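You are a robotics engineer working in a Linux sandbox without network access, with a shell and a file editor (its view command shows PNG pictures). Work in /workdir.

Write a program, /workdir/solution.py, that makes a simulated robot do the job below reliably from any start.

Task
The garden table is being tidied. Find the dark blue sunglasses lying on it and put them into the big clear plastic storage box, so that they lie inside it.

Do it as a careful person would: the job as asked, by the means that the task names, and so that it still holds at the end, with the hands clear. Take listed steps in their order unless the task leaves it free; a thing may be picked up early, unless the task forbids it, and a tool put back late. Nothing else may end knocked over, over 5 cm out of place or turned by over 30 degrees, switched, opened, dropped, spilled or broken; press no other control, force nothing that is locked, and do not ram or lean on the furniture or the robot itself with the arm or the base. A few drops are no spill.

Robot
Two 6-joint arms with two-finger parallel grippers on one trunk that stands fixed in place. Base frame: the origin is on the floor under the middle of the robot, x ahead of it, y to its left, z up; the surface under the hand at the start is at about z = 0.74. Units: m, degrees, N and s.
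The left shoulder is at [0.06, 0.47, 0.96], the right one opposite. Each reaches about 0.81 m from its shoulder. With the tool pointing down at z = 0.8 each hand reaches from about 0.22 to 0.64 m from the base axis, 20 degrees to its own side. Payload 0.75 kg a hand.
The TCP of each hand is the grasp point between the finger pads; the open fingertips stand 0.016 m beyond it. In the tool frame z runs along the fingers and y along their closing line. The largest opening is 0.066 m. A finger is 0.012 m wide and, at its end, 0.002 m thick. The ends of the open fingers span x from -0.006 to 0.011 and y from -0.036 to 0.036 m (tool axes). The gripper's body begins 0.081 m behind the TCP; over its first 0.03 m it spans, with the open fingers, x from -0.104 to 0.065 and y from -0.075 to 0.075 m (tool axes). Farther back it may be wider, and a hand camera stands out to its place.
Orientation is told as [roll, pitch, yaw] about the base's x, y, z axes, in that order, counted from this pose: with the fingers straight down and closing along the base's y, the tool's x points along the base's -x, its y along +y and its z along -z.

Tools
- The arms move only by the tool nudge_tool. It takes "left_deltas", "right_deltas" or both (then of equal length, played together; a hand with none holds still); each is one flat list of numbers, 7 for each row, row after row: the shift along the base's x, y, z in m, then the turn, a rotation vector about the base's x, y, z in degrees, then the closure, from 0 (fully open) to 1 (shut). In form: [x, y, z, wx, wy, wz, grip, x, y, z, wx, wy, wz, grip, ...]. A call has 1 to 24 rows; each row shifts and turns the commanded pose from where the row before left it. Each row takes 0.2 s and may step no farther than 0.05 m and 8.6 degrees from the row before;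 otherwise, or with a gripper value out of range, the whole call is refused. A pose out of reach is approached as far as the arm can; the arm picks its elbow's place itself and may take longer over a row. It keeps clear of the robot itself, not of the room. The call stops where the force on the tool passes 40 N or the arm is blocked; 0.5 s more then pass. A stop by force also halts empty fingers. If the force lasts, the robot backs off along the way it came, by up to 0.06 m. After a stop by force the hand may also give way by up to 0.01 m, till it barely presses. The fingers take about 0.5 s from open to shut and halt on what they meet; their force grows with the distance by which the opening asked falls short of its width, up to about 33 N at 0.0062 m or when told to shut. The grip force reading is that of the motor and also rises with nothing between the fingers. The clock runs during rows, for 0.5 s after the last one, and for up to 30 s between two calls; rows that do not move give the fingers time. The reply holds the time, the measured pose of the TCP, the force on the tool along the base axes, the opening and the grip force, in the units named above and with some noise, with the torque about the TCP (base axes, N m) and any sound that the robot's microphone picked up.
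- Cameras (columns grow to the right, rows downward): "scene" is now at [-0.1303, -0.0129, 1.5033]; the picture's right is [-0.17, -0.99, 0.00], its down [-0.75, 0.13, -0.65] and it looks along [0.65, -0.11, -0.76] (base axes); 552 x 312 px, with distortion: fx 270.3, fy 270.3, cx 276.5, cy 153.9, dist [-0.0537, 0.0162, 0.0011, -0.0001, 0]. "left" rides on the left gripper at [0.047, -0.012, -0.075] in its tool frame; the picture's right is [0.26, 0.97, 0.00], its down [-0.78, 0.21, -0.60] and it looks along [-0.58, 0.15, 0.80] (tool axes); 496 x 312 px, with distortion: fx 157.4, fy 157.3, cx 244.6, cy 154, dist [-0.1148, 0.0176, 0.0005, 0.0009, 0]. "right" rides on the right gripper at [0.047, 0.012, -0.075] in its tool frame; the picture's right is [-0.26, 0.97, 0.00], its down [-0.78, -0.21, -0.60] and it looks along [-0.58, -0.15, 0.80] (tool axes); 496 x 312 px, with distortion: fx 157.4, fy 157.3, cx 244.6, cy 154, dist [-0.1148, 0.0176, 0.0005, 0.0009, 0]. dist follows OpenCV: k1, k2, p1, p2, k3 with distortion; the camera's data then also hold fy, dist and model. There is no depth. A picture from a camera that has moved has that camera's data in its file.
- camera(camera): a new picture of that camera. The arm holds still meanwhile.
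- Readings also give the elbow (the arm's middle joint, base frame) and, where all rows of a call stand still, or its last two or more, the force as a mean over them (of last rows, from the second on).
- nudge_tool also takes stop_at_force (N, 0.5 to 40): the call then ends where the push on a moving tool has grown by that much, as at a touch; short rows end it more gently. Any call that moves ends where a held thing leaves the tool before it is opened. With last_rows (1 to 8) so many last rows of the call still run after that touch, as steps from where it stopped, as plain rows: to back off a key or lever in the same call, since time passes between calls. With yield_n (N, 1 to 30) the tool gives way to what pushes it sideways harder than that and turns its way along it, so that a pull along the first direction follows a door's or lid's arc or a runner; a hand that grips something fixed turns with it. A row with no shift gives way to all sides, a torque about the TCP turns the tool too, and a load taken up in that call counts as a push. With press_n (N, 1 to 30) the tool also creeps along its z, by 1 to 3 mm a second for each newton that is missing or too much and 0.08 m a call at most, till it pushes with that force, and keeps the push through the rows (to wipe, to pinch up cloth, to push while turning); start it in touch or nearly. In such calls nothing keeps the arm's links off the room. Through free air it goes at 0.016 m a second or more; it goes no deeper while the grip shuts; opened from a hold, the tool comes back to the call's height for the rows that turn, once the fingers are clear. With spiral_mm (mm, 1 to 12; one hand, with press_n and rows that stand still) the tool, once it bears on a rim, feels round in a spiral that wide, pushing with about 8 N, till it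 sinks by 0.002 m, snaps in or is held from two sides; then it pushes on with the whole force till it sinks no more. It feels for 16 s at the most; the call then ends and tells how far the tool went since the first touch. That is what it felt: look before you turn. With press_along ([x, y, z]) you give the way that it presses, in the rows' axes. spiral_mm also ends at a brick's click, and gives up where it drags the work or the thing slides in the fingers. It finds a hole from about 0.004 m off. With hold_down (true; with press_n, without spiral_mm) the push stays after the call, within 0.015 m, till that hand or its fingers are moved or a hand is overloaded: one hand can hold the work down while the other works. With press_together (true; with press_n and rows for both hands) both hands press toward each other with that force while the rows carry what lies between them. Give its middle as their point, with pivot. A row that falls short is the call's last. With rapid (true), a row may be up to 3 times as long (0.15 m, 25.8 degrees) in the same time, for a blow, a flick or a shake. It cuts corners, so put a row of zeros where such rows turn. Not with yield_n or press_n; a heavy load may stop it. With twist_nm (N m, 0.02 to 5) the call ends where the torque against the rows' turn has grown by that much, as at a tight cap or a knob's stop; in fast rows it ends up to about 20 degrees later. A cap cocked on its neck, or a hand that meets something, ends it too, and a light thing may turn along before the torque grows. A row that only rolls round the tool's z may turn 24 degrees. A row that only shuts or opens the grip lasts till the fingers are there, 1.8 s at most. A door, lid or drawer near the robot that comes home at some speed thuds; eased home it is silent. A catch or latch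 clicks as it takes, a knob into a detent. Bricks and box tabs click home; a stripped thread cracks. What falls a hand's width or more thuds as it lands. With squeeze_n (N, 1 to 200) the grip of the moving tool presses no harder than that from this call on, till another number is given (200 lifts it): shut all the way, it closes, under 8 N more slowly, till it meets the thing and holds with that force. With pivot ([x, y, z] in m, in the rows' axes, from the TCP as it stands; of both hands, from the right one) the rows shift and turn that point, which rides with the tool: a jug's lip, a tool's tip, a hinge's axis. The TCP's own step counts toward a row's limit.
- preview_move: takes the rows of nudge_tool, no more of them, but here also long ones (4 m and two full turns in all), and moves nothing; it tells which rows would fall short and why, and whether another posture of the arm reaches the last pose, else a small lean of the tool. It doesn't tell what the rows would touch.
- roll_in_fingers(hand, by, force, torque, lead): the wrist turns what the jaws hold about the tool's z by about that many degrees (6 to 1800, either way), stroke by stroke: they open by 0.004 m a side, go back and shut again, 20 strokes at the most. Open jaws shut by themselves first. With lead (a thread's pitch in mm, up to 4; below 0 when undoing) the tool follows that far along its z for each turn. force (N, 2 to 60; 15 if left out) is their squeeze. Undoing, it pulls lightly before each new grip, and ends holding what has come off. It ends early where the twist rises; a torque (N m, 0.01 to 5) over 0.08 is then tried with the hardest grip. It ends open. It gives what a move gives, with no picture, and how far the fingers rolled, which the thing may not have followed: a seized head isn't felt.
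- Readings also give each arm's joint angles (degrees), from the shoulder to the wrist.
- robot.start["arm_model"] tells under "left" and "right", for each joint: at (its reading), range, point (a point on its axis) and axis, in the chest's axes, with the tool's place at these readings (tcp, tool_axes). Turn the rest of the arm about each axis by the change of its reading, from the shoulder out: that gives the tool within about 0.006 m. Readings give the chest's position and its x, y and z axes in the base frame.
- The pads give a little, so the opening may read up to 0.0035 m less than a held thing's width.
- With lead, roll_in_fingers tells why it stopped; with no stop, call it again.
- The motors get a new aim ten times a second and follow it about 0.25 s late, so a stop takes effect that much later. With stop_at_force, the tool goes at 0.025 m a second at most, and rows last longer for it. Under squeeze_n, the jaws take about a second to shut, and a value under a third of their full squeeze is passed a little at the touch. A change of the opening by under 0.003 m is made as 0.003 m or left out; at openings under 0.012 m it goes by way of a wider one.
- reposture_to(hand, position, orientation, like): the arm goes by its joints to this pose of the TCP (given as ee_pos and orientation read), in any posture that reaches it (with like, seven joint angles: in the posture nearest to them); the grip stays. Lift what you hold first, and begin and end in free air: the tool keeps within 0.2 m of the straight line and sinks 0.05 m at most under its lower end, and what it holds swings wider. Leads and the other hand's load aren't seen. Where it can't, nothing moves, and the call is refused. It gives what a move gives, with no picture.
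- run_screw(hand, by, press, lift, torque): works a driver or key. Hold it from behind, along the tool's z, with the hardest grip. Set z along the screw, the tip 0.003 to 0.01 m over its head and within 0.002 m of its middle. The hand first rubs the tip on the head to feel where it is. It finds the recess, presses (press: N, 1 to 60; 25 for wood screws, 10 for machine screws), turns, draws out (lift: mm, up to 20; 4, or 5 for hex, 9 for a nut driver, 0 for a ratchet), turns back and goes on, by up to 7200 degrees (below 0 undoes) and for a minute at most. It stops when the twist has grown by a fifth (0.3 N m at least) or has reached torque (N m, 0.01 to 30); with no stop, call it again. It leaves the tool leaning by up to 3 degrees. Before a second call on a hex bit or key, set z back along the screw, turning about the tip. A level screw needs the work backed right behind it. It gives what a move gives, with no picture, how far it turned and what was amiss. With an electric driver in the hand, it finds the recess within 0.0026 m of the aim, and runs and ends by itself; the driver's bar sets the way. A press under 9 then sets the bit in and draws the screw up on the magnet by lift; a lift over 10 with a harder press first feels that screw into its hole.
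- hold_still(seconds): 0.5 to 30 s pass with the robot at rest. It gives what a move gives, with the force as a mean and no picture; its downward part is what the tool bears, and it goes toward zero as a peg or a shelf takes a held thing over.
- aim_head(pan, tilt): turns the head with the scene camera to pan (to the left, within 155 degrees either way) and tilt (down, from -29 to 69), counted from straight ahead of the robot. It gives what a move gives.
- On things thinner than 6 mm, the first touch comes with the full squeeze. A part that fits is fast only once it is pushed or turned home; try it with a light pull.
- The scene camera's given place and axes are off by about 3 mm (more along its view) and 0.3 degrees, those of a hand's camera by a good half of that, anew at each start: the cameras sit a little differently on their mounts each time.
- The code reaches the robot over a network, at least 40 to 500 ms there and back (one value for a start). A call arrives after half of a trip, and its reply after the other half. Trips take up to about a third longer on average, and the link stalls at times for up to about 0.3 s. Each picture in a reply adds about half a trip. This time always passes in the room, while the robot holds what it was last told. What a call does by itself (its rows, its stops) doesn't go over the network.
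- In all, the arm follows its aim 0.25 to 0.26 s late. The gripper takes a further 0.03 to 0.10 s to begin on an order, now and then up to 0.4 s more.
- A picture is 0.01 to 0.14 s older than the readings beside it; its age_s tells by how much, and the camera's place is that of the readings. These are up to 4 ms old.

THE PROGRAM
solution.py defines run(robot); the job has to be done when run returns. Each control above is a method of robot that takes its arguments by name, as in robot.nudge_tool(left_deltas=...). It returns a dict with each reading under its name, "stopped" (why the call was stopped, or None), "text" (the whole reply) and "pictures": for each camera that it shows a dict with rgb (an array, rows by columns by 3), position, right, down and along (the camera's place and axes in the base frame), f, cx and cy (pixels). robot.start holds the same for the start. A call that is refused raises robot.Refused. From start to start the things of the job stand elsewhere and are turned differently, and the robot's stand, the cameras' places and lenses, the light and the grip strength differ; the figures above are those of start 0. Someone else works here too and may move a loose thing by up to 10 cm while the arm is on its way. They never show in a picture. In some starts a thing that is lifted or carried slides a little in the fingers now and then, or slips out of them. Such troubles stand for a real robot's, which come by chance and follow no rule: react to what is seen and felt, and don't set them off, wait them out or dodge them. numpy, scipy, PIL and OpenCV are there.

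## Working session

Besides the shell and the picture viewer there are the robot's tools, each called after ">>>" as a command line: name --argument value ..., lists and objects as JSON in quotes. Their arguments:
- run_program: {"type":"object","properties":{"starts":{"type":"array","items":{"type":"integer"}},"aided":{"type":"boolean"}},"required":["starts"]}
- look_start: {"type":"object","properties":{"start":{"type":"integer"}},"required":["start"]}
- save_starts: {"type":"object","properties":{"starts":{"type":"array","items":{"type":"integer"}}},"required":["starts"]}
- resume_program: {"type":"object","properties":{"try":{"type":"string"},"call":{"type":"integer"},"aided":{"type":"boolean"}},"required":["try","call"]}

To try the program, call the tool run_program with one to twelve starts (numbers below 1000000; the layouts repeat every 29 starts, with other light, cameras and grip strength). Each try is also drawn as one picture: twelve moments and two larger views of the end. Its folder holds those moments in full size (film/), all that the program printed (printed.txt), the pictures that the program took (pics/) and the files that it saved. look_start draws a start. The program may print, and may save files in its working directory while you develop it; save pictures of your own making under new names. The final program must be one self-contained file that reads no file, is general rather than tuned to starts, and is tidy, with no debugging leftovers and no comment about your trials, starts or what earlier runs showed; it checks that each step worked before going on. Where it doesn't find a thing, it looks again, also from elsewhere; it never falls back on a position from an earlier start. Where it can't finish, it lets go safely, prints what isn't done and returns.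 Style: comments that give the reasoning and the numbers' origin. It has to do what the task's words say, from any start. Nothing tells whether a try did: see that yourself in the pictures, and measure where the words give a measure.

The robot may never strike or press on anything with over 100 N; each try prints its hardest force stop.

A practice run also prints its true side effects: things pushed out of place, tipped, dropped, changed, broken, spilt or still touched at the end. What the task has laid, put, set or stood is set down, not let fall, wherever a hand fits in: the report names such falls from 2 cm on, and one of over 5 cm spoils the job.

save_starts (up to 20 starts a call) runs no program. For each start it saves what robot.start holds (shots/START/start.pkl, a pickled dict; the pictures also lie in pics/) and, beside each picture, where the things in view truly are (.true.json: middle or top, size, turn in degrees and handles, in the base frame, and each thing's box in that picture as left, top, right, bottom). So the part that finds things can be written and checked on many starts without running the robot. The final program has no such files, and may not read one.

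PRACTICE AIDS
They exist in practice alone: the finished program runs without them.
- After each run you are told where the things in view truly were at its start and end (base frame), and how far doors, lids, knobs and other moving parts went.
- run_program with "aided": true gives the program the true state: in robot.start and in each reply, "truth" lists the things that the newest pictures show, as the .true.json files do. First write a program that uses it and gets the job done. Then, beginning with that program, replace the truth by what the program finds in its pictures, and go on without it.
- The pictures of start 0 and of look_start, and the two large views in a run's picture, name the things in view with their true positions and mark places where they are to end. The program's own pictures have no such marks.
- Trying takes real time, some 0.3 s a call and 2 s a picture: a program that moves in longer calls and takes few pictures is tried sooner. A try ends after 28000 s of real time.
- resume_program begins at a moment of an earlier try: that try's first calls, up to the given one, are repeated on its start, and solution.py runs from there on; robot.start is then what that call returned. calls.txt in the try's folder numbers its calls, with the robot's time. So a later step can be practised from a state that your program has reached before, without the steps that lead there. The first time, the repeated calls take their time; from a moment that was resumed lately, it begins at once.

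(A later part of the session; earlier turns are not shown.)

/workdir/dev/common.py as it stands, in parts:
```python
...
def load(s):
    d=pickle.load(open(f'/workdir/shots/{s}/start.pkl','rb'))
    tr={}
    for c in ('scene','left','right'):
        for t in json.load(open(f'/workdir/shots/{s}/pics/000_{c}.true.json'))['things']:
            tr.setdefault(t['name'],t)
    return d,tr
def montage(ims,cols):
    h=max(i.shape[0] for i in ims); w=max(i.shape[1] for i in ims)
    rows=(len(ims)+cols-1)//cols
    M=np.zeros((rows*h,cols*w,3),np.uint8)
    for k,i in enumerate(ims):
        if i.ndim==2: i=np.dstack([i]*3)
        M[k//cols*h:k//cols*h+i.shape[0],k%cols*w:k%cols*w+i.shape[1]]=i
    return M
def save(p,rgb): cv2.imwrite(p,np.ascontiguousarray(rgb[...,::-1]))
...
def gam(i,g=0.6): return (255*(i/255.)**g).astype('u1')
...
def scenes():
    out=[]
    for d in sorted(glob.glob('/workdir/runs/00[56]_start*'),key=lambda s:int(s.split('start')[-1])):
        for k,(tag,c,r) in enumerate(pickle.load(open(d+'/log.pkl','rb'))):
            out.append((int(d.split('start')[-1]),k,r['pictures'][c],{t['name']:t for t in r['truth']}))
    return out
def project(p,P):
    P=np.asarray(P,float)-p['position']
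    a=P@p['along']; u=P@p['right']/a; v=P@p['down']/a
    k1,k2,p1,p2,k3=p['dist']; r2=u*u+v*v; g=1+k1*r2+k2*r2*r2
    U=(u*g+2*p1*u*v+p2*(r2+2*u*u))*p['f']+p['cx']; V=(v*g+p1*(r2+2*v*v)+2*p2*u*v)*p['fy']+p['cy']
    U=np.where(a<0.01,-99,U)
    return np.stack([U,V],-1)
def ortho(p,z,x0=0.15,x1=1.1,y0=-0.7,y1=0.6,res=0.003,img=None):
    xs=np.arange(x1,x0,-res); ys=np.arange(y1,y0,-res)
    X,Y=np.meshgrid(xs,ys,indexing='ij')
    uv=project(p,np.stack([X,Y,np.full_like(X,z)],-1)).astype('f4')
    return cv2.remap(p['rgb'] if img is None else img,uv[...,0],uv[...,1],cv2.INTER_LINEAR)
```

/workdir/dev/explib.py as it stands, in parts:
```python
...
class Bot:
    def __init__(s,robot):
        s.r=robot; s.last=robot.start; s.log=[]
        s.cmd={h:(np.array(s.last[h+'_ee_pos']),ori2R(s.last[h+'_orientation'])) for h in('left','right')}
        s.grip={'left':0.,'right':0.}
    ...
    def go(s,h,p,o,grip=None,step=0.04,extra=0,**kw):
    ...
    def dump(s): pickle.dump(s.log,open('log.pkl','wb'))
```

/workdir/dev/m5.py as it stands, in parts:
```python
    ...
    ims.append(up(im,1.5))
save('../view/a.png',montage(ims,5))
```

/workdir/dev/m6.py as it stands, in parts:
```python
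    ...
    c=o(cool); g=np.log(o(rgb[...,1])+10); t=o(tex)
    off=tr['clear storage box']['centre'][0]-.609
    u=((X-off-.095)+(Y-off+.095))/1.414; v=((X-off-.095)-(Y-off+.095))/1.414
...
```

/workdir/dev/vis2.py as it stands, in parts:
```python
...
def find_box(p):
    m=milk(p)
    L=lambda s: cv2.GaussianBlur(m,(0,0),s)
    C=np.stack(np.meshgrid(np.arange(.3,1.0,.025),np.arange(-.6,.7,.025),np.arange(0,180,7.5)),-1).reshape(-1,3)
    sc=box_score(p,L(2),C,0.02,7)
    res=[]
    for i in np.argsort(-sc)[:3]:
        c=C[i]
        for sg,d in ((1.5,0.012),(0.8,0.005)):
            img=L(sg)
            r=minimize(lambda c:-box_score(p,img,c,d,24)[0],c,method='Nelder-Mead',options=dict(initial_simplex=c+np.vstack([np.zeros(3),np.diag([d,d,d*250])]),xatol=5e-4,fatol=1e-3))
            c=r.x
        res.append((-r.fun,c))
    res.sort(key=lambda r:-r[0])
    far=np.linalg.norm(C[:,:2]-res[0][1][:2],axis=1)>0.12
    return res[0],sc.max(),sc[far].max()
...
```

```bash
cd /workdir/dev; cat > vis3.py <<'E'
from common import *
from scipy import ndimage as ndi
def blueness(p):
    rgb=cv2.GaussianBlur(p['rgb'].astype('f4'),(0,0),0.7)
    grey=rgb.mean(2); dark=(grey>8)&(grey<np.percentile(grey,40))
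    rgb=rgb*np.median((rgb[dark][:,1:2]+2)/(rgb[dark]+2),axis=0)
    other=rgb[...,:2].max(2)
    return (rgb[...,2]-other)/(other+15)
def disc(r): 
    r=int(round(r)); return cv2.getStructuringElement(cv2.MORPH_ELLIPSE,(2*r+1,2*r+1))
def cands(p,z,lo,hi,cell,thr=0.15):
    xs=np.arange(lo[0],hi[0],cell); ys=np.arange(lo[1],hi[1],cell); X,Y=np.meshgrid(xs,ys,indexing='ij')
    uv=project(p,np.stack([X,Y,np.full_like(X,z)],-1)).astype('f4')
    b=cv2.remap(blueness(p).astype('f4'),uv[...,0],uv[...,1],cv2.INTER_LINEAR)
    m=(b>thr).astype('u1')
    solid=cv2.dilate(cv2.morphologyEx(m,cv2.MORPH_OPEN,disc(0.045/cell)),disc(0.025/cell)); m[solid>0]=0
    lab,n=ndi.label(cv2.dilate(m,disc(0.015/cell))); out=[]
    for i in range(1,n+1):
        sel=(lab==i)&(m>0); P=np.c_[X[sel],Y[sel]]
        if len(P)<10: continue
        c,(w,h),a=cv2.minAreaRect(P.astype('f4')*1000)
        if w<h: w,h,a=h,w,a+90
        ev,V=np.linalg.eigh(np.cov(P.T)); pa=np.degrees(np.arctan2(V[1,1],V[0,1]))
        Q=P@V; pc=V@((Q.min(0)+Q.max(0))/2)
        out.append(dict(c=np.array(c)/1000,L=w,W=h,a=a,pa=pa,pc=pc,area=sel.sum()*cell**2*1e4,peak=np.percentile(b[sel],90)))
    return sorted(out,key=lambda o:-o['area'])
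wrap=lambda a:(a+90)%180-90
if __name__=='__main__':
  for s,k,p,tr in scenes():
    if k: continue
    g=tr['sunglasses']; C=cands(p,0.768,(.15,-.75),(.95,.55),.003)
    t=min(C,key=lambda o:np.linalg.norm(o['c']-g['centre'][:2]))
    print(s,'rect',((t['c']-g['centre'][:2])*1000).round(),round(wrap(t['a']-g['yaw'])),'pca',((t['pc']-g['centre'][:2])*1000).round(),round(wrap(t['pa']-g['yaw'])),'L%.0f W%.0f A%.0f pk%.2f'%(t['L'],t['W'],t['area'],t['peak']),' others:',['(%.2f %.2f) L%.0f W%.0f A%.0f'%(*o['c'],o['L'],o['W'],o['area']) for o in C if o is not t and o['L']>60])
  for tag,c,r in pickle.load(open('../runs/003_start0/log.pkl','rb')):
    if c!='right': continue
    p=r['pictures'][c]; g=np.array([.546,-.362]); t=cands(p,0.775,g-.16,g+.16,.0015)[0]
    print(p['position'],'rect',((t['c']-g)*1000).round(),round(wrap(t['a']+45)),'pca',((t['pc']-g)*1000).round(),round(wrap(t['pa']+45)),'L%.0f W%.0f A%.0f pk%.2f'%(t['L'],t['W'],t['area'],t['peak']))
E
python3 vis3.py
```

```text
1 rect [ 8. -1.] -3 pca [ 9. -3.] 7 L140 W63 A52 pk0.46  others: []
2 rect [-4. -1.] 0 pca [-3. -1.] 10 L129 W78 A72 pk0.56  others: []
3 rect [3. 0.] -2 pca [ 2. -0.] 0 L154 W55 A63 pk0.50  others: ['(0.65 0.21) L147 W141 A164']
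4 rect [-5.  2.] 7 pca [-5.  3.] -3 L141 W64 A65 pk0.61  others: ['(0.66 0.21) L148 W143 A60']
5 rect [-2. -6.] -9 pca [-7. -3.] -3 L128 W84 A84 pk0.65  others: []
6 rect [-17.   7.] -4 pca [-16.   9.] -9 L120 W54 A44 pk0.39  others: ['(0.72 0.28) L146 W138 A167']
7 rect [-4. -4.] -7 pca [-3. -3.] -6 L156 W50 A49 pk0.32  others: []
8 rect [ 5. -4.] -2 pca [ 5. -5.] -4 L143 W51 A41 pk0.31  others: ['(0.68 0.25) L149 W143 A180']
9 rect [-2.  1.] -6 pca [-4.  0.] -2 L140 W85 A85 pk0.55  others: []
10 rect [-2.  5.] -1 pca [-2.  5.] 0 L141 W86 A77 pk0.63  others: ['(0.93 0.19) L68 W17 A6']
11 rect [ 2. -8.] 2 pca [  2. -10.] -2 L150 W53 A56 pk0.41  others: ['(0.69 0.24) L145 W140 A157']
12 rect [1. 4.] -8 pca [2. 3.] -9 L138 W88 A101 pk0.58  others: ['(0.64 0.21) L139 W133 A114']
13 rect [18.  6.] 18 pca [15.  2.] 13 L147 W61 A38 pk0.41  others: ['(0.65 0.21) L149 W144 A185']
14 rect [3. 2.] 0 pca [6. 3.] 7 L150 W64 A64 pk0.60  others: []
15 rect [ 0. -3.] -1 pca [-1. -4.] 8 L151 W62 A61 pk0.43  others: ['(0.65 0.21) L148 W146 A174']
16 rect [ 3. -9.] 2 pca [  2. -10.] -1 L147 W52 A64 pk0.55  others: []
17 rect [-1. 19.] -4 pca [-1. 19.] -4 L139 W55 A47 pk0.42  others: []
18 rect [ 9. -2.] -2 pca [ 9. -5.] 4 L148 W85 A97 pk0.58  others: []
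19 rect [4. 3.] 0 pca [4. 2.] 9 L148 W53 A40 pk0.40  others: []
29 rect [-3. -5.] -6 pca [-3. -5.] -7 L161 W54 A66 pk0.49  others: []
37 rect [-4. -5.] 1 pca [ -2. -11.] -6 L153 W60 A60 pk0.40  others: []
44 rect [-1. -2.] -4 pca [-2. -3.] 6 L155 W60 A59 pk0.53  others: ['(0.65 0.20) L148 W146 A180']
47 rect [ 8. -1.] 2 pca [11. -3.] 14 L141 W74 A61 pk0.53  others: []
60 rect [  6. -10.] 0 pca [  5. -11.] 7 L135 W81 A78 pk0.56  others: ['(0.89 0.13) L109 W49 A25']
[ 0.5158 -0.3192  0.9552] rect [ 0. -6.] 0 pca [-1. -7.] -2 L142 W48 A40 pk0.65
[ 0.5191 -0.3188  0.899 ] rect [ 0. -4.] 1 pca [-1. -6.] -2 L140 W47 A35 pk0.66
[ 0.4938 -0.3491  0.9404] rect [-3. -9.] 0 pca [ -3. -10.] 0 L140 W40 A33 pk0.61
[ 0.4946 -0.349   0.8986] rect [-3. -7.] 2 pca [-4. -8.] 1 L140 W39 A29 pk0.63
[ 0.4977 -0.3878  0.9393] rect [ -5. -12.] 0 pca [ -5. -12.] 1 L137 W38 A35 pk0.61
[ 0.5013 -0.3873  0.8989] rect [ -7. -11.] 1 pca [ -7. -11.] 2 L138 W36 A32 pk0.60
[ 0.5296 -0.4113  0.9423] rect [ -3. -11.] 1 pca [ -3. -11.] 2 L137 W40 A35 pk0.64
[ 0.5327 -0.4118  0.898 ] rect [ -1. -15.] 0 pca [ -1. -15.] -2 L125 W36 A27 pk0.63
```

```bash
cd /workdir; cat > dev/core.py <<'E'
"""Put the dark blue sunglasses into the clear storage box.

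The head camera finds the box, the bare part of the table and the sunglasses.
A hand then homes in on them with its own camera and grips them across their
folded depth. Reaching the box's floor takes a nearly stretched arm, so if no
arm can serve both places, one arm first sets the sunglasses down on bare
table where the other can take them. After every setback the robot looks again.

A pose is [x, y, z, roll, pitch, yaw] in m and degrees, as the robot reads it.
"""
import itertools
from collections import namedtuple

import cv2
import numpy as np
from scipy import ndimage, optimize
from scipy.spatial.transform import Rotation

# ---- The things (m) ---------------------------------------------------------
TABLE_Z = 0.74                          # from the task
GLASSES_SIZE = (0.136, 0.047, 0.040)    # folded: length, depth, height
BOX_FLOOR_Z = TABLE_Z + 0.010           # it stands on a mat; plus its own bottom
BOX_RIM_Z = TABLE_Z + 0.156
BOX_RIM = np.array([0.238, 0.160])      # half length and width, over the lip
BOX_FOOT = np.array([0.205, 0.125])     # the walls taper to this
BOX_LIP = 0.010                         # half the width of the lip

# ---- The robot --------------------------------------------------------------
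TRUNK_FRONT_X, TRUNK_TOP_Z = 0.15, 0.92
TRUNK_HIDES_X = 0.24                    # the head sees no table nearer than this
TIP_AHEAD, TIP_SIDE = 0.016, 0.036      # open fingertips from the TCP
# Balls [x, y, z, radius] that cover the open hand, in the tool frame. Inside
# the given bounds it is a cross: rail along y, camera at +x, bracket at -x.
HAND_BALLS = np.array(
    [[0, s * y, z, r] for s in (-1, 1)                              # fingers
     for y, z, r in ((0.034, 0.008, 0.008), (0.042, -0.02, 0.014), (0.05, -0.05, 0.02))]
    + [[x, y, -0.091, 0.022] for x in (-0.02, 0.02) for y in (-0.055, 0, 0.055)]
    + [[0.048, 0, -0.085, 0.02], [-0.082, 0, -0.122, 0.026],        # camera, bracket
       [0, 0, -0.14, 0.04], [0, 0, -0.2, 0.05]]                     # wrist
    + [[x, 0, 0, 0.025] for x in (-0.048, 0.048)])                  # the sunglasses

# ---- The way of working -----------------------------------------------------
SQUEEZE_N = 10          # ample for some 30 g, and gentle on a plastic frame
TOUCH_N = 4             # well above the force reading's noise of about 1 N
GRIP_HEIGHT = 0.025     # TCP over the table: bridge and temples lie on the pads
FAR_LOOK, NEAR_LOOK = 0.11, 0.05    # back along the fingers, from the grip
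HIGH = 0.235            # from here, hanging sunglasses clear the rim by 6 cm
LOW_CARRY = 0.055       # the arm sags 2 cm of this; a slip falls only the rest
MIN_GAP = 0.015         # the hand is off its reading by about 1 cm
MIN_REACH = 0.008       # keeps the elbow some 20 degrees from straight
ROUNDS = 10             # looks and grips in all, before giving up

Glasses = namedtuple("Glasses", "xy yaw length width")


class Setback(Exception):
    """A step didn't work out; the next round starts from a new look."""


def wrap(angle, period=360.0):
    return (angle + period / 2) % period - period / 2


def heading(degrees):
    angle = np.radians(degrees)
    return np.stack([np.cos(angle), np.sin(angle)], -1)


def at_height(xy, z):
    return np.concatenate([xy, np.broadcast_to(z, xy.shape[:-1])[..., None]], -1)


def tool_axes(poses):
    """The tool's x, y and z as columns; at zero angles it points down."""
    turn = Rotation.from_euler("xyz", np.reshape(poses[..., 3:], (-1, 3)), degrees=True)
    return (turn.as_matrix() * [-1, 1, -1]).reshape(poses.shape[:-1] + (3, 3))


def backed(poses, distance):
    """The poses drawn back along their fingers."""
    result = np.array(poses, float)
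    result[..., :3] -= distance * tool_axes(result)[..., 2]
    return result


def between(start, end, count):
    return np.linspace(start, end, count + 1)[1:]


# =============================================================================
# Seeing
# =============================================================================
def project(picture, points):
    """Pixel (column, row) of base-frame points, with OpenCV's lens model."""
    ray = points - np.asarray(picture["position"])
    depth = ray @ picture["along"]
    u = ray @ picture["right"] / np.maximum(depth, 0.01)
    v = ray @ picture["down"] / np.maximum(depth, 0.01)
    k1, k2, p1, p2, k3 = picture["dist"]
    r2 = np.minimum(u * u + v * v, 25.0)        # far outside any picture
    gain = 1 + r2 * (k1 + r2 * (k2 + r2 * k3))
    column = (u * gain + 2 * p1 * u * v + p2 * (r2 + 2 * u * u)) * picture["f"] + picture["cx"]
    row = (v * gain + 2 * p2 * u * v + p1 * (r2 + 2 * v * v)) * picture["fy"] + picture["cy"]
    return np.where(depth > 0.01, column, -9.0), row


def sample(picture, image, points, outside=np.nan):
    """The values of a one-channel image where the points show in it."""
    column, row = project(picture, points)
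    return ndimage.map_coordinates(image, [row, column], order=1, cval=outside)


def grid(low, high, cell):
    axes = (np.arange(a, b, cell) for a, b in zip(low, high))
    return np.stack(np.meshgrid(*axes, indexing="ij"), -1)


def blur(image, sigma):
    return cv2.GaussianBlur(np.asarray(image, np.float32), (0, 0), sigma)


def disc(radius):
    size = 2 * int(round(radius)) + 1
    return cv2.getStructuringElement(cv2.MORPH_ELLIPSE, (size, size))


def balanced(picture):
    """The picture without its colour cast: the darkest two fifths of any view
    here are the black robot and the black table, which have no hue."""
    rgb = blur(picture["rgb"], 0.7)
    grey = rgb.mean(2)
    dark = rgb[(grey > np.percentile(grey, 10)) & (grey <= np.percentile(grey, 40))] + 2
    return rgb * np.median(dark[:, 1:2] / dark, axis=0) if len(dark) else rgb


def blue_places(picture, points):
    """Which points show blue. The frame is 30 to 65 % bluer than red or green,
    sky shining in the table or the box's plastic at most about 10 %."""
    rgb = balanced(picture)
    other = rgb[..., :2].max(2)
    return sample(picture, (rgb[..., 2] - other) / (other + 15), points, 0.0) > 0.15


def find_glasses(picture, low, high, surface_z, cell):
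    """Blue shapes of the sunglasses' size between two corners, likeliest first.

    The picture is laid onto the plane of the frame's upper bars, where the
    folded sunglasses are an oblong outline, whichever side they rest on.
    """
    xy = grid(low, high, cell)
    blue = blue_places(picture, at_height(xy, surface_z + 0.032)).astype(np.uint8)
    # Solid blue twice as wide as the sunglasses is something else, like cloth.
    solid = cv2.morphologyEx(blue, cv2.MORPH_OPEN, disc(GLASSES_SIZE[1] / cell))
    blue[cv2.dilate(solid, disc(0.025 / cell)) > 0] = 0
    # Highlights break the outline; pieces up to 3 cm apart belong together.
    labels, count = ndimage.label(cv2.dilate(blue, disc(0.015 / cell)))
    found = []
    for label in range(1, count + 1):
        points = xy[(labels == label) & (blue > 0)]
        area = len(points) * cell ** 2
        if area < 0.0012:                   # the bars alone cover about 30 cm2
            continue
        centre, (length, width), yaw = cv2.minAreaRect((1000 * points).astype(np.float32))
        if length < width:
            length, width, yaw = width, length, yaw + 90
        # A slanting view adds up to their height; a finger may hide an end.
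        if 95 < length < 185 and 20 < width < min(100, 0.8 * length):
            found.append((area, Glasses(np.array(centre) / 1000, yaw, length / 1000, width / 1000)))
    return [glasses for _, glasses in sorted(found, key=lambda item: -item[0])]


class Box:
    """The box's place; its own axes run along and across it."""

    def __init__(self, x, y, yaw):
        self.xy, self.yaw = np.array([x, y]), yaw
        self.axes = heading(np.array([yaw, yaw + 90]))

    def outside(self, xy, half):
        """Signed distance out of a centred rectangle with 3 cm round corners."""
        excess = np.abs((xy - self.xy) @ self.axes.T) - half + 0.03
        return np.linalg.norm(np.maximum(excess, 0), axis=-1) + np.minimum(excess.max(-1), 0) - 0.03

    def wall_distance(self, points):
        z = points[..., 2]
        up = np.clip((z - BOX_FLOOR_Z) / (BOX_RIM_Z - BOX_FLOOR_Z), 0, 1)[..., None]
        level = self.outside(points[..., :2], BOX_FOOT + up * (BOX_RIM - BOX_LIP - BOX_FOOT))
        return np.hypot(np.maximum(np.abs(level) - BOX_LIP, 0), np.maximum(z - BOX_RIM_Z, 0))

    def holds(self, xy):
        return self.outside(xy, BOX_FOOT) < 0


def outline_contrast(picture, image, boxes, offset, samples):
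    """For boxes [x, y, yaw]: how much brighter the image is just inside their
    outline than outside, -1 to 1. A wall that faces the camera ends the outline
    at its foot, any other at its rim."""
    camera = np.asarray(picture["position"])
    centre, axes = boxes[:, :2], (heading(boxes[:, 2]), heading(boxes[:, 2] + 90))
    spread = np.linspace(-0.85, 0.85, samples)[:, None, None]       # not the corners
    sides = []
    for axis, sign in itertools.product((0, 1), (-1, 1)):
        normal = sign * axes[axis]
        slope = (BOX_RIM - BOX_FOOT)[axis] / (BOX_RIM_Z - BOX_FLOOR_Z)
        faces = ((camera[:2] - centre) * normal).sum(1) > BOX_RIM[axis] + slope * (camera[2] - BOX_RIM_Z)
        half = np.where(faces[:, None], BOX_FOOT, BOX_RIM)
        edge = centre + normal * half[:, [axis]] + spread * axes[1 - axis] * half[:, [1 - axis]]
        edge = at_height(edge, np.where(faces, BOX_FLOOR_Z, BOX_RIM_Z))
        out = offset * at_height(normal, np.where(faces, -1.0, 1.0))
        step = sample(picture, image, edge - out) - sample(picture, image, edge + out)
        sides.append(np.nan_to_num(np.tanh(step / 0.3)).mean(0))
    return 0.75 * np.mean(sides, 0) + 0.25 * np.min(sides, 0)       # all four count


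def find_box(picture):
    """The box in a head picture, or None. Its milky plastic is both bright and
    bluish, which the mat, the paving and the black table are not."""
    red, _, blue = np.moveaxis(picture["rgb"].astype(np.float32), 2, 0)
    milky = np.maximum(blue / np.median((blue + 10) / (red + 10)) - 0.75 * red, 0)
    milky = np.minimum(milky / max(np.percentile(milky, 98), 1.0), 1.0)
    places = grid((0.3, -0.6), (1.0, 0.7), 0.025).reshape(-1, 2)    # all in reach
    boxes = np.concatenate([at_height(places, yaw) for yaw in np.arange(0, 180, 7.5)])
    scores = outline_contrast(picture, blur(milky, 2.0), boxes, 0.02, 7)
    if scores.max() < 0.55:
        return None
    best = boxes[np.argmax(scores)]
    for sigma, offset in ((1.5, 0.012), (0.8, 0.005)):
        image = blur(milky, sigma)
        simplex = best + np.vstack([np.zeros(3), np.diag([1, 1, 250]) * offset])
        best = optimize.minimize(
            lambda box: -outline_contrast(picture, image, box[None], offset, 24)[0], best,
            method="Nelder-Mead", options=dict(initial_simplex=simplex, xatol=5e-4, fatol=1e-3)).x
    return Box(*best)


class Table:
    """The bare black part of the table, mapped from a head picture."""
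    LOW, HIGH, CELL = np.array([TRUNK_HIDES_X, -0.8]), np.array([0.9, 0.5]), 0.005

    def __init__(self, picture):
        self.xy = grid(self.LOW, self.HIGH, self.CELL)
        points = at_height(self.xy, TABLE_Z)
        rgb, grey = blur(picture["rgb"], 1.0) + 10, picture["rgb"].mean(2)
        cool = np.log(rgb[..., 2] / rgb[..., 0])
        cool = sample(picture, cool - np.median(cool), points, -1.0)
        light = np.log(sample(picture, rgb[..., 1], points, 255.0))
        speckle = blur(np.abs(blur(grey, 0.5) - blur(grey, 1.5)), 1.2)
        speckle = np.log(sample(picture, speckle, points, 255.0) + 0.01)
        # Shaded paving is as dark as the table, but speckled and warmer. The
        # weights give these cues a like spread; in them the two lie 1 apart.
        unlike = ndimage.median_filter(speckle - 0.7 * light - 8 * np.minimum(cool, 0.1), 7)
        dark = light < np.percentile(light, 12) + 1.0
        bare = dark & (unlike < np.percentile(unlike[dark], 30) + 0.6)
        # The sunglasses rest on table too; specks and narrow tongues don't count.
        glasses = cv2.dilate(blue_places(picture, points).astype(np.uint8), disc(4)) > 0
        bare = ndimage.binary_fill_holes(bare | (glasses & dark)).astype(np.uint8)
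        bare = cv2.morphologyEx(bare, cv2.MORPH_CLOSE, disc(2))
        bare = cv2.morphologyEx(bare, cv2.MORPH_OPEN, disc(9))
        labels, count = ndimage.label(bare)
        if not count:
            raise Setback("no bare table is in view")
        self.bare = labels == 1 + np.argmax(np.bincount(labels.ravel())[1:])
        self._room = self._depth_inside(np.pad(self.bare, 1))[1:-1, 1:-1]
        # Beyond the bare strip stand things whose height a picture doesn't tell.
        self._crowd = self._depth_inside(np.maximum.accumulate(self.bare, 0) & ~self.bare)

    def _depth_inside(self, mask):
        return self.CELL * (ndimage.distance_transform_edt(mask) - ndimage.distance_transform_edt(~mask))

    def _look_up(self, field, xy):
        index = np.moveaxis((xy - self.LOW) / self.CELL, -1, 0)
        return ndimage.map_coordinates(field, index.reshape(2, -1), order=1, mode="nearest").reshape(xy.shape[:-1])

    def room(self, xy):
        """Distance to the end of the bare table; negative off it."""
        return self._look_up(self._room, xy) - np.maximum(self.LOW[0] - xy[..., 0], 0)

    def crowd(self, xy):
        """How far a place lies inside the crowded part beyond the bare table."""
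        return self._look_up(self._crowd, xy)


def free_floor(picture, box):
    """Places of the box's floor, and their distance to its walls and contents.
    The empty floor is pale; what lies on it is coloured or dark."""
    cell = 0.005
    xy = box.xy + grid(-BOX_FOOT, BOX_FOOT + cell, cell) @ box.axes
    rgb, points = balanced(picture), at_height(xy, BOX_FLOOR_Z)
    most = sample(picture, rgb.max(2), points, 0.0)
    least = sample(picture, rgb.min(2), points, 0.0)
    taken = (least < 0.62 * most) | (most < 0.35 * np.median(most))
    taken = ndimage.binary_opening(taken, np.ones((3, 3)))
    return xy[taken]


# =============================================================================
# Moving
# =============================================================================
class Arm:
    """One arm: its reach, its bulk, and its commanded and measured pose."""

    def __init__(self, robot, side):
        self.robot, self.side = robot, side
        model = robot.start["arm_model"][side]
        joints = np.array(model["point"])
        self.shoulder = joints[1] + robot.start["chest position"]
        self.upper = np.linalg.norm(joints[3] - joints[1])
        self.fore = np.linalg.norm(joints[5] - joints[3])
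        self.hand = np.linalg.norm(model["tcp"] - joints[5])
        self.max_bend = model["range"][5][1]
        self.closure = 0.0
        self._read(robot.start)
        self.aim = self.pose.copy()

    # ---- geometry, for whole arrays of poses
    def bearing(self, xy):
        return np.degrees(np.arctan2(xy[..., 1] - self.shoulder[1], xy[..., 0] - self.shoulder[0]))

    def unwound(self, poses):
        """The poses with the yaw that the last joint reaches without a full turn."""
        result, bearing = np.array(poses, float), self.bearing(poses)
        result[..., 5] = bearing + wrap(result[..., 5] - bearing)
        return result

    def _links(self, poses):
        """The wrist, its distance from the shoulder, and the forearm's direction."""
        wrist = backed(poses, self.hand)[..., :3]
        line = wrist - self.shoulder
        span = np.linalg.norm(line, axis=-1)
        droop = np.arccos(np.minimum((self.fore ** 2 + span ** 2 - self.upper ** 2) / (2 * self.fore * span), 1))
        rise = np.arcsin(line[..., 2] / span) - droop
        forearm = at_height(heading(self.bearing(wrist)) * np.cos(rise)[..., None], np.sin(rise))
        return wrist, span, forearm

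    def reach(self, poses):
        """Spare reach in m; a degree left in a wrist joint counts as 2 mm."""
        wrist, span, forearm = self._links(poses)
        bend = np.degrees(np.arccos(np.clip((forearm * tool_axes(poses)[..., 2]).sum(-1), -1, 1)))
        twist = np.abs(poses[..., 5] - self.bearing(wrist))
        # The last joint ends at 175 degrees; a lean uses up some of that.
        return np.minimum(self.upper + self.fore - span,
                          0.002 * np.minimum(self.max_bend - bend, 165 - twist))

    def balls(self, poses):
        """Centres and radii of balls that cover the hand and the forearm's end."""
        hand = poses[..., None, :3] + HAND_BALLS[:, :3] @ np.swapaxes(tool_axes(poses), -1, -2)
        wrist, _, forearm = self._links(poses)
        arm = wrist[..., None, :] - np.array([[0.06], [0.12]]) * forearm[..., None, :]
        return np.concatenate([hand, arm], -2), np.append(HAND_BALLS[:, 3], [0.055, 0.045])

    def gap(self, poses, box):
        """The least distance to the box's walls and the robot's trunk."""
        centres, radii = self.balls(poses)
        trunk = np.hypot(np.maximum(centres[..., 0] - TRUNK_FRONT_X, 0),
                         np.maximum(centres[..., 2] - TRUNK_TOP_Z, 0))
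        return (np.minimum(box.wall_distance(centres), trunk) - radii).min(-1)

    def strain(self, poses, box):
        """A cost for tight reach or gaps, infinite where a pose can't be used.
        Reach beyond 3 cm and gaps beyond 4.5 cm are as good as any."""
        reach, gap = self.reach(poses), self.gap(poses, box)
        cost = (np.maximum(0.03 - reach, 0) / 0.015) ** 2 + (np.maximum(0.045 - gap, 0) / 0.012) ** 2
        return np.where((reach > MIN_REACH) & (gap > MIN_GAP), cost, np.inf)

    def visit_strain(self, poses, box):
        """The worst strain on the straight way down to the poses."""
        return np.max([self.strain(backed(poses, back), box) for back in np.linspace(0, HIGH, 6)], 0)

    # ---- motion
    def _read(self, reply):
        self.pose = self.unwound(np.array([*reply[self.side + "_ee_pos"], *reply[self.side + "_orientation"]]))
        self.width = reply[self.side + "_width"]

    def _play(self, path, **options):
        """Send the poses as rows; False if the arm was stopped or fell short."""
        for first in range(0, len(path), 24):
            poses = np.vstack([self.aim, path[first:first + 24]])
            turns = Rotation.from_euler("xyz", poses[:, 3:], degrees=True)
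            rows = np.column_stack([np.diff(poses[:, :3], axis=0),
                                    (turns[1:] * turns[:-1].inv()).as_rotvec(degrees=True),
                                    np.full(len(poses) - 1, self.closure)])
            reply = self.robot.nudge_tool(**{self.side + "_deltas": rows.ravel().tolist()}, **options)
            self._read(reply)
            if reply["stopped"] or "out of reach" in reply["text"]:
                # The robot then sets its aim to as far as the tool got.
                fine = np.vstack([np.linspace(a, b, 20) for a, b in zip(poses, poses[1:])])
                miss = np.linalg.norm((fine - self.pose) * [1, 1, 1, 0.002, 0.002, 0.002], axis=1)
                self.aim = fine[np.argmin(miss)] if reply["stopped"] else self.pose.copy()
                self.trouble = reply["stopped"] or "out of reach"
                return False
            self.aim = poses[-1]
        return True

    def _path(self, goals, step):
        path = [self.aim[None]]
        for goal in goals:
            change = goal - path[-1][-1]
            # A row may turn 8.6 degrees; slow rows turn less, too.
            count = max(np.linalg.norm(change[:3]) / step, np.linalg.norm(change[3:]) / min(7.5, 250 * step))
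            path.append(between(path[-1][-1], goal, int(count) + 1))
        return np.vstack(path[1:])

    def move(self, *goals, step=0.04):
        """Go through the goals, by at most this step in each 0.2 s."""
        if not self._play(self._path(goals, step)):
            raise Setback(f"the {self.side} arm was stopped: {self.trouble}")

    def feel(self, goal):
        """Creep toward the goal; True if a touch ended the move before it."""
        return not self._play(self._path([goal], 0.01), stop_at_force=TOUCH_N)

    def set_grip(self, closure):
        self.closure = closure
        self._play(self.aim[None], squeeze_n=SQUEEZE_N)

    def holds_glasses(self):
        """Shut on them, the fingers stand about their depth apart."""
        return self.closure > 0 and 0.015 < self.width < 0.058

    def look(self):
        return self.robot.camera(camera=self.side)["pictures"][self.side]

    def rise(self):
        """Back out along the fingers to the height where the hand may travel."""
        back = (TABLE_Z + GRIP_HEIGHT + 0.9 * HIGH - self.aim[2]) / -tool_axes(self.aim)[2, 2]
        if back > 0:
            self.move(backed(self.aim, min(back, 0.04)), step=0.012)
            if back > 0.04:
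                self.move(backed(self.aim, back - 0.04))

    def park(self):
        """Wait in front of the own shoulder, out of the head camera's view."""
        place = np.array([self.shoulder[0] + 0.22, self.shoulder[1], TABLE_Z + 0.31, 0, 0, 0])
        if np.linalg.norm(self.aim - place) > 0.001:
            self.rise()
            self.move(place)


# =============================================================================
# Planning
# =============================================================================
def grip_poses(arm, xy, yaws, leans, surface_z):
    """Every combination of place, yaw and lean [roll, pitch] as a grip pose.
    A rolled hand grips higher, so that its lower fingertip stays as high."""
    xy, yaws, leans = np.atleast_2d(xy), np.atleast_1d(yaws), np.atleast_2d(leans)
    i, j, k = np.indices((len(xy), len(yaws), len(leans))).reshape(3, -1)
    z = surface_z + GRIP_HEIGHT + 0.7 * TIP_SIDE * np.abs(np.sin(np.radians(leans[k, 0])))
    return arm.unwound(np.column_stack([xy[i], z, leans[k], yaws[j]]))


def footprint(poses):
    """Points round the edge of sunglasses gripped at these poses."""
    along, across = heading(poses[..., 5]), heading(poses[..., 5] + 90)
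    return np.stack([poses[..., :2] + a * GLASSES_SIZE[0] / 2 * along + b * GLASSES_SIZE[1] / 2 * across
                     for a in (-1, 0, 1) for b in (-1, 1)], -2)


def cheapest(poses, costs):
    return poses[np.argmin(costs)] if len(poses) and np.isfinite(costs.min()) else None


def plan_grip(arm, glasses, box, table, lean=None):
    """The grip across the sunglasses with most room and least lean, or None.
    With a lean given it keeps within 10 degrees of that, so that they will
    still be about level when they are put down with it."""
    leans = np.array(list(itertools.product(range(-15, 16, 5), range(-25, 26, 5))), float)
    if lean is not None:
        leans = leans[np.abs(leans - lean).max(1) <= 10]
    poses = grip_poses(arm, glasses.xy, [glasses.yaw, glasses.yaw + 180], leans, TABLE_Z)
    off = poses[:, 3:5] - (0 if lean is None else lean)
    centres, radii = arm.balls(poses)
    # What stands beyond the bare table keeps about 5 cm from its border.
    crowding = np.maximum((table.crowd(centres[..., :2]) + radii).max(1) - 0.04, 0)
    # A roll tips the sunglasses as the fingers shut; a pitch doesn't.
    costs = arm.visit_strain(poses, box) + (off[:, 0] / 8) ** 2 + (off[:, 1] / 14) ** 2 + (crowding / 0.02) ** 2
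    return cheapest(poses, costs)


def plan_stow(arm, box, contents, leans):
    """Where in the box to put the sunglasses with one of the leans, or None."""
    places = box.xy + grid(-BOX_FOOT + 0.06, BOX_FOOT - 0.055, 0.01).reshape(-1, 2) @ box.axes
    poses = grip_poses(arm, places, box.yaw + np.arange(0, 360, 15), leans, BOX_FLOOR_Z)
    poses = poses[(arm.reach(poses) > MIN_REACH) & (np.abs(poses[:, 5] - arm.bearing(poses)) < 60)]
    poses = poses[arm.gap(poses, box) > MIN_GAP]
    if not len(poses):
        return None
    costs = arm.visit_strain(poses, box) + ((poses[:, 3:5] / 14) ** 2).sum(1)
    if len(contents):
        spare = spatial.cKDTree(contents).query(footprint(poses))[0].min(1)
        costs += (np.maximum(0.05 - spare, 0) / 0.012) ** 2
    return cheapest(poses, costs)


def plan_relay(giver, lean, taker, taker_lean, box, table):
    """The giver's pose that sets the sunglasses on bare table, well away from
    its edges and turned the way the taker wants them; or None."""
    places = table.xy[::2, ::2][table.bare[::2, ::2]]
    takes = grip_poses(taker, places, np.arange(0, 360, 10), taker_lean, TABLE_Z)
    takes = takes[(taker.reach(takes) > MIN_REACH) & (np.abs(takes[:, 5] - taker.bearing(takes)) < 35)]
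    room = table.room(footprint(takes)).min(1)
    takes, room = takes[room > 0.01], room[room > 0.01]
    if not len(takes):
        return None
    costs = taker.visit_strain(takes, box) + (np.maximum(0.06 - room, 0) / 0.015) ** 2
    gives = np.vstack([takes, takes + [0, 0, 0, 0, 0, 180]])
    gives[:, 2:5] = grip_poses(giver, (0, 0), 0, lean, TABLE_Z)[0, 2:5]
    gives = giver.unwound(gives)
    return cheapest(gives, np.tile(costs, 2) + giver.visit_strain(gives, box))


def plan_carry(arm, start, end, box, table):
    """A point on the low way between two poses that keeps the hand off the box
    and the sunglasses over the table, or None. It may swerve, and may make the
    turn early or late."""
    middle, change = (start + end) / 2, end - start
    aside = heading(np.degrees(np.arctan2(change[1], change[0])) + 90)
    choices = np.array(list(itertools.product(np.linspace(-0.09, 0.09, 7), (-0.5, -0.25, 0, 0.25, 0.5))))
    vias = np.tile(middle, (len(choices), 1))
    vias[:, :2] += choices[:, :1] * aside
    vias[:, 5] += choices[:, 1] * change[5]
    ways = np.array([np.vstack([between(start, via, 10), between(via, end, 10)]) for via in vias])
    sagged = ways - [0, 0, 0.02, 0, 0, 0]
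    costs = (arm.strain(sagged, box).mean(1) + ((choices / [0.15, 1.0]) ** 2).sum(1)
             + ((np.maximum(0.07 - table.room(ways[..., :2]), 0) / 0.03) ** 2).mean(1))
    return cheapest(vias, costs)


# =============================================================================
# The job
# =============================================================================
class Job:
    # Pan and tilt. The first view holds all the table that is in reach.
    HEAD_VIEWS = ((0, 47), (-20, 52), (20, 47))

    def __init__(self, robot):
        self.robot = robot
        self.arms = [Arm(robot, "left"), Arm(robot, "right")]
        self.head = None
        self.box = self.table = self.contents = None

    # ---- looking
    def head_picture(self, view):
        if view != self.head:
            self.robot.aim_head(pan=view[0], tilt=view[1])
            self.head = view
        return self.robot.camera(camera="scene")["pictures"]["scene"]

    def survey(self):
        """Clear the view, then map box and table. Returns the sunglasses or None."""
        for arm in self.arms:
            arm.park()
        mapped = False
        for view in self.HEAD_VIEWS:
            picture = self.head_picture(view)
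            box = None if mapped else find_box(picture)
            if box:
                self.box, self.table, self.contents = box, Table(picture), free_floor(picture, box)
                mapped = True
            if mapped:
                for glasses in find_glasses(picture, (0.2, -0.8), (0.9, 0.5), TABLE_Z, 0.003):
                    if self.on_table(glasses):
                        return glasses
        if not mapped:
            raise Setback("the box is not in view")
        return None

    def on_table(self, glasses):
        """On or by the bare table, and not something seen through the box."""
        return self.table.room(glasses.xy) > -0.12 and self.box.outside(glasses.xy, BOX_FOOT) > 0

    def look_near(self, arm, xy, surface_z):
        """The sunglasses in the hand's camera, up to 13 cm from a place, or None."""
        found = find_glasses(arm.look(), xy - 0.2, xy + 0.2, surface_z, 0.0015)
        return min(found, key=lambda glasses: np.linalg.norm(glasses.xy - xy), default=None)

    # ---- handling
    def choose(self, glasses):
        """The arm, its grip, and where it is to take the sunglasses: into the
        box (None), or to a pose on the table for the arm that reaches the box."""
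        pitches = [(0, pitch) for pitch in range(0, -26, -5)]
        for stower in sorted(self.arms, key=lambda arm: np.linalg.norm(arm.shoulder[:2] - self.box.xy)):
            stow = plan_stow(stower, self.box, self.contents, pitches)
            if stow is not None:
                break
        else:
            raise Setback("no arm reaches the floor of the box")
        grip = plan_grip(stower, glasses, self.box, self.table, stow[3:5])
        if grip is not None:
            return stower, grip, None
        for giver in sorted(self.arms, key=lambda arm: arm is stower):
            grip = plan_grip(giver, glasses, self.box, self.table)
            if grip is not None:
                relay = plan_relay(giver, grip[3:5], stower, stow[3:5], self.box, self.table)
                if relay is not None:
                    return giver, grip, relay
        raise Setback("no arm can take the sunglasses where they lie")

    def home_in(self, arm, grip, back):
        """Look from `back` above the grip; the sunglasses and the grip on them."""
        arm.move(backed(grip, back), step=0.025 if back == FAR_LOOK else 0.012)
        glasses = self.look_near(arm, grip[:2], TABLE_Z)
        if glasses is None:
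            raise Setback("the sunglasses are not under the hand")
        better = grip.copy()
        better[:2] = glasses.xy
        better[5] += wrap(glasses.yaw - grip[5], 180)
        return glasses, better

    def pick(self, glasses):
        """Grip the sunglasses; returns the arm and the relay pose or None."""
        for _ in range(4):
            arm, grip, relay = self.choose(glasses)
            for other in self.arms:
                if other is not arm:
                    other.park()
            arm.rise()
            arm.move(backed(grip, HIGH))
            planned = grip
            for back in (FAR_LOOK, NEAR_LOOK):
                glasses, grip = self.home_in(arm, grip, back)
                # More than the cameras disagree by: they were moved, so plan anew.
                if np.linalg.norm(grip[:2] - planned[:2]) > 0.03 or abs(grip[5] - planned[5]) > 20:
                    break
            else:
                self.grip(arm, grip)
                return arm, relay
        raise Setback("the sunglasses keep changing place")

    def grip(self, arm, grip):
        # The hand's camera places the sunglasses against the hand's reading,
        # and the reading trails the aim alike all the way down.
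        goal = grip.copy()
        goal[:2] += (arm.aim - arm.pose)[:2]
        arm.move(backed(goal, NEAR_LOOK), step=0.012)
        arm.feel(goal)
        print("down", arm.pose.round(4), grip.round(4))
        arm.look()
        if arm.pose[2] > grip[2] + 0.012:
            raise Setback("a finger met something on the way down")
        arm.set_grip(1.0)
        print("grip", arm.width)
        arm.look()
        if not arm.holds_glasses():
            raise Setback("the fingers didn't shut on the sunglasses")

    def carry(self, arm, *goals, step):
        arm.move(*goals, step=step)
        if not arm.holds_glasses():
            raise Setback("the sunglasses slipped out of the fingers")

    def set_down(self, arm, pose):
        """Lower the sunglasses until they bear on something, and let go."""
        self.carry(arm, backed(pose, 0.035), step=0.015)
        arm.feel(backed(pose, -0.02))
        print("set", arm.pose.round(4), pose.round(4))
        arm.look()
        arm.set_grip(0.0)
        arm.move(backed(arm.aim, 0.04), step=0.012)
        arm.move(backed(pose, FAR_LOOK + 0.02), step=0.025)

    def relay(self, arm, pose):
        up = np.array([0, 0, LOW_CARRY, 0, 0, 0])
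        via = plan_carry(arm, arm.aim + up, pose + up, self.box, self.table)
        self.carry(arm, arm.aim + up, step=0.015)
        self.carry(arm, via, pose + up, step=0.025)
        self.set_down(arm, pose)
        arm.look()

    def stow(self, arm):
        lean = arm.aim[3:5]
        pose = plan_stow(arm, self.box, self.contents, [lean + (r, p) for r in (-5, 0, 5) for p in (-10, -5, 0, 5)])
        self.carry(arm, backed(arm.aim, 0.04), step=0.015)
        self.carry(arm, backed(arm.aim, HIGH - 0.04), backed(pose, HIGH), step=0.03)
        self.head_picture(self.head)
        arm.look()
        self.carry(arm, backed(pose, 0.1), step=0.02)
        self.set_down(arm, pose)
        glasses = self.look_near(arm, pose[:2], BOX_FLOOR_Z)
        return glasses is not None and self.box.holds(glasses.xy)

    def round(self):
        glasses = self.survey()
        if glasses is None:
            raise Setback("the sunglasses are not in view")
        arm, relay = self.pick(glasses)
        if relay is not None:
            self.relay(arm, relay)
            return False
        return self.stow(arm)

    def run(self):
        done = False
        for _ in range(4):
            try:
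                done = self.round()
            except Setback as setback:
                print("Setback:", setback)
                for arm in self.arms:
                    if arm.closure:
                        arm.set_grip(0.0)
            if done:
                break
        for arm in self.arms:
            arm.park()
        print("The sunglasses lie in the box." if done else "Not done.")


def run(robot):
    Job(robot).run()
E
sed -i 's/from scipy import ndimage, optimize/from scipy import ndimage, optimize, spatial/' dev/core.py
cat > dev/tail.py <<'E'


# ---- practice logging
import pickle
_run = run
class _Spy:
    def __init__(s, r):
        s._r = r; s.start = r.start; s.Refused = r.Refused; s.log = []
    def __getattr__(s, name):
        f = getattr(s._r, name)
        def g(**kw):
            out = f(**kw)
            s.log.append((name, kw, out))
            return out
        return g
def run(robot):
    spy = _Spy(robot)
    try:
        _run(spy)
    finally:
        pickle.dump((robot.start, spy.log), open('log.pkl', 'wb'))
E
cat > dev/t1.py <<'E'
from common import *
import core as K, time, types
ims=[]
for s,k,p,tr in scenes():
    if k: continue
    d,_=load(s%29 if s%29<20 else 0)
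    job=K.Job(types.SimpleNamespace(start=d))
    t=time.time(); box=K.find_box(p); job.box=box; job.table=K.Table(p); job.contents=K.free_floor(p,box)
    G=[g for g in K.find_glasses(p,(.2,-.8),(.9,.5),.74,.003) if job.on_table(g)]; t1=time.time()-t
    arm,grip,relay=job.choose(G[0]); t2=time.time()-t-t1
    L=job.arms[0]; stow=K.plan_stow(L,box,job.contents,[(0,q) for q in range(0,-26,-5)])
    off=tr['clear storage box']['centre'][0]-.609
    uv=lambda q:(((q[0]-off-.095)+(q[1]-off+.095))/1.414,((q[0]-off-.095)-(q[1]-off+.095))/1.414)
    txt=f"{s} {len(G)} {arm.side} lean {grip[3:].round()} gap {arm.gap(grip,box):.3f} | "
    if relay is not None: txt+=f"relay uv {np.round(uv(relay),2)} yaw {relay[5]:.0f} gap {arm.gap(relay,box):.3f} | "
    print(txt+f"stow ab {((stow[:2]-box.xy)@box.axes.T).round(2)} {stow[3:].round()} gap {L.gap(stow,box):.3f} reach {L.reach(stow):.3f} t {t1:.1f} {t2:.1f}")
    im=gam(ortho(p,.74,x0=.2,x1=.9,y0=-.6,y1=.4,res=.003)); px=lambda q:(int((.4-q[1])/.003),int((.9-q[0])/.003))
    for q in job.table.xy[job.table.bare^K.ndimage.binary_erosion(job.table.bare)]: cv2.circle(im,px(q),0,(255,0,0))
    for q in job.contents[::3]: cv2.circle(im,px(q),0,(255,0,255))
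    for a,q,col in ((arm,grip,(0,255,0)),(arm,relay,(255,255,0)),(L,stow,(0,120,0))):
        if q is None: continue
        C,r=a.balls(q)
        for c,rr in zip(C[6:14],r[6:14]): cv2.circle(im,px(c),int(rr/.003),col)
        f=K.footprint(q); cv2.polylines(im,[np.array([px(f[i]) for i in (0,1,5,4)])],True,(0,0,255))
    cv2.putText(im,'%d'%(s),(5,225),0,0.6,(255,255,0),2); ims.append(im)
save('../view/a.png',montage(ims,6))
E
cd dev; python3 t1.py
```

```text
1 1 right lean [  0.   0. 146.] gap 0.110 | relay uv [0.12 0.14] yaw -60 gap 0.119 | stow ab [-0.08 -0.01] [  0. -15. -37.] gap 0.041 reach 0.027 t 0.4 0.7
2 1 right lean [  0.   0. -90.] gap 0.085 | relay uv [0.17 0.13] yaw -90 gap 0.069 | stow ab [-0.08 -0.  ] [  0. -10. -36.] gap 0.043 reach 0.040 t 0.4 0.7
3 1 right lean [  0.   0. 151.] gap 0.250 | relay uv [0.17 0.13] yaw -90 gap 0.065 | stow ab [-0.08  0.  ] [  0. -10. -36.] gap 0.042 reach 0.040 t 0.4 0.6
4 1 right lean [ 0.  0. 84.] gap 0.170 | relay uv [0.18 0.14] yaw -80 gap 0.064 | stow ab [-0.08  0.01] [  0. -10. -37.] gap 0.042 reach 0.040 t 0.3 0.7
5 1 right lean [  0. -10.  43.] gap 0.041 | relay uv [0.17 0.13] yaw 90 gap 0.076 | stow ab [-0.08  0.  ] [  0. -10. -37.] gap 0.042 reach 0.045 t 0.4 0.7
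6 1 right lean [  0.   5. 156.] gap 0.102 | relay uv [0.12 0.14] yaw -60 gap 0.111 | stow ab [-0.08  0.02] [  0. -10. -21.] gap 0.037 reach 0.035 t 0.3 0.7
7 1 right lean [  0.   5. 152.] gap 0.126 | relay uv [0.17 0.13] yaw -90 gap 0.070 | stow ab [-0.09  0.01] [  0. -10. -68.] gap 0.042 reach 0.045 t 0.4 0.7
8 1 left lean [ -5. -20.   0.] gap 0.034 | stow ab [-0.08  0.02] [  0. -10. -22.] gap 0.037 reach 0.040 t 0.4 0.3
9 1 right lean [ 0.  0. 74.] gap 0.107 | relay uv [0.16 0.14] yaw -90 gap 0.069 | stow ab [-0.08 -0.01] [  0. -10. -36.] gap 0.043 reach 0.040 t 0.3 0.7
10 1 right lean [ 0.  0. 56.] gap 0.153 | relay uv [0.14 0.14] yaw -80 gap 0.096 | stow ab [-0.08  0.01] [  0. -10. -36.] gap 0.042 reach 0.040 t 0.3 0.7
11 1 left lean [-10. -20. -27.] gap 0.063 | stow ab [-0.08  0.01] [  0. -10. -36.] gap 0.042 reach 0.033 t 0.4 0.3
12 1 right lean [ 0.  0. 38.] gap 0.175 | relay uv [0.17 0.13] yaw -90 gap 0.064 | stow ab [-0.08  0.  ] [  0. -10. -36.] gap 0.042 reach 0.044 t 0.4 0.7
13 1 right lean [ -5.   0. 124.] gap 0.129 | relay uv [0.17 0.13] yaw -90 gap 0.068 | stow ab [-0.08  0.  ] [  0. -10. -36.] gap 0.042 reach 0.039 t 0.4 0.7
14 1 right lean [  0.   0. 130.] gap 0.053 | relay uv [0.17 0.13] yaw -90 gap 0.076 | stow ab [-0.08  0.01] [  0. -10. -37.] gap 0.042 reach 0.041 t 0.4 0.7
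15 1 right lean [  0.   0. 131.] gap 0.184 | relay uv [0.17 0.13] yaw -90 gap 0.070 | stow ab [-0.07  0.01] [  0. -10. -36.] gap 0.042 reach 0.038 t 0.4 0.7
16 1 right lean [  0.   0. 125.] gap 0.113 | relay uv [0.14 0.14] yaw -80 gap 0.096 | stow ab [-0.08  0.02] [  0. -10. -22.] gap 0.037 reach 0.038 t 0.4 0.7
17 1 right lean [  0.   0. 162.] gap 0.144 | relay uv [0.21 0.16] yaw -50 gap 0.053 | stow ab [-0.09  0.01] [  0. -10. -69.] gap 0.047 reach 0.049 t 0.4 0.8
18 1 right lean [ 0.  0. 97.] gap 0.064 | relay uv [0.18 0.14] yaw -80 gap 0.065 | stow ab [-0.08  0.  ] [  0. -10. -37.] gap 0.042 reach 0.036 t 0.4 0.7
19 1 right lean [  0.   5. 141.] gap 0.168 | relay uv [0.18 0.13] yaw -90 gap 0.070 | stow ab [-0.07  0.  ] [  0. -10. -37.] gap 0.042 reach 0.042 t 0.4 0.7
29 1 right lean [  0.   0. 135.] gap 0.194 | relay uv [0.16 0.14] yaw -90 gap 0.075 | stow ab [-0.08  0.01] [  0. -10. -37.] gap 0.042 reach 0.045 t 0.4 0.7
37 1 left lean [ -5. -20.  -0.] gap 0.034 | stow ab [-0.08  0.  ] [  0. -10. -37.] gap 0.042 reach 0.040 t 0.4 0.4
44 1 right lean [  0.   0. 131.] gap 0.178 | relay uv [0.16 0.14] yaw -90 gap 0.065 | stow ab [-0.07  0.01] [  0. -10. -36.] gap 0.042 reach 0.042 t 0.4 0.7
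47 1 right lean [  0.   0. 103.] gap 0.080 | relay uv [0.19 0.16] yaw -70 gap 0.055 | stow ab [-0.08  0.  ] [  0. -10. -36.] gap 0.042 reach 0.039 t 0.4 0.7
60 1 right lean [  0.   0. -90.] gap 0.081 | relay uv [0.17 0.13] yaw -90 gap 0.068 | stow ab [-0.08  0.01] [  0. -10. -36.] gap 0.042 reach 0.038 t 0.4 0.6
```

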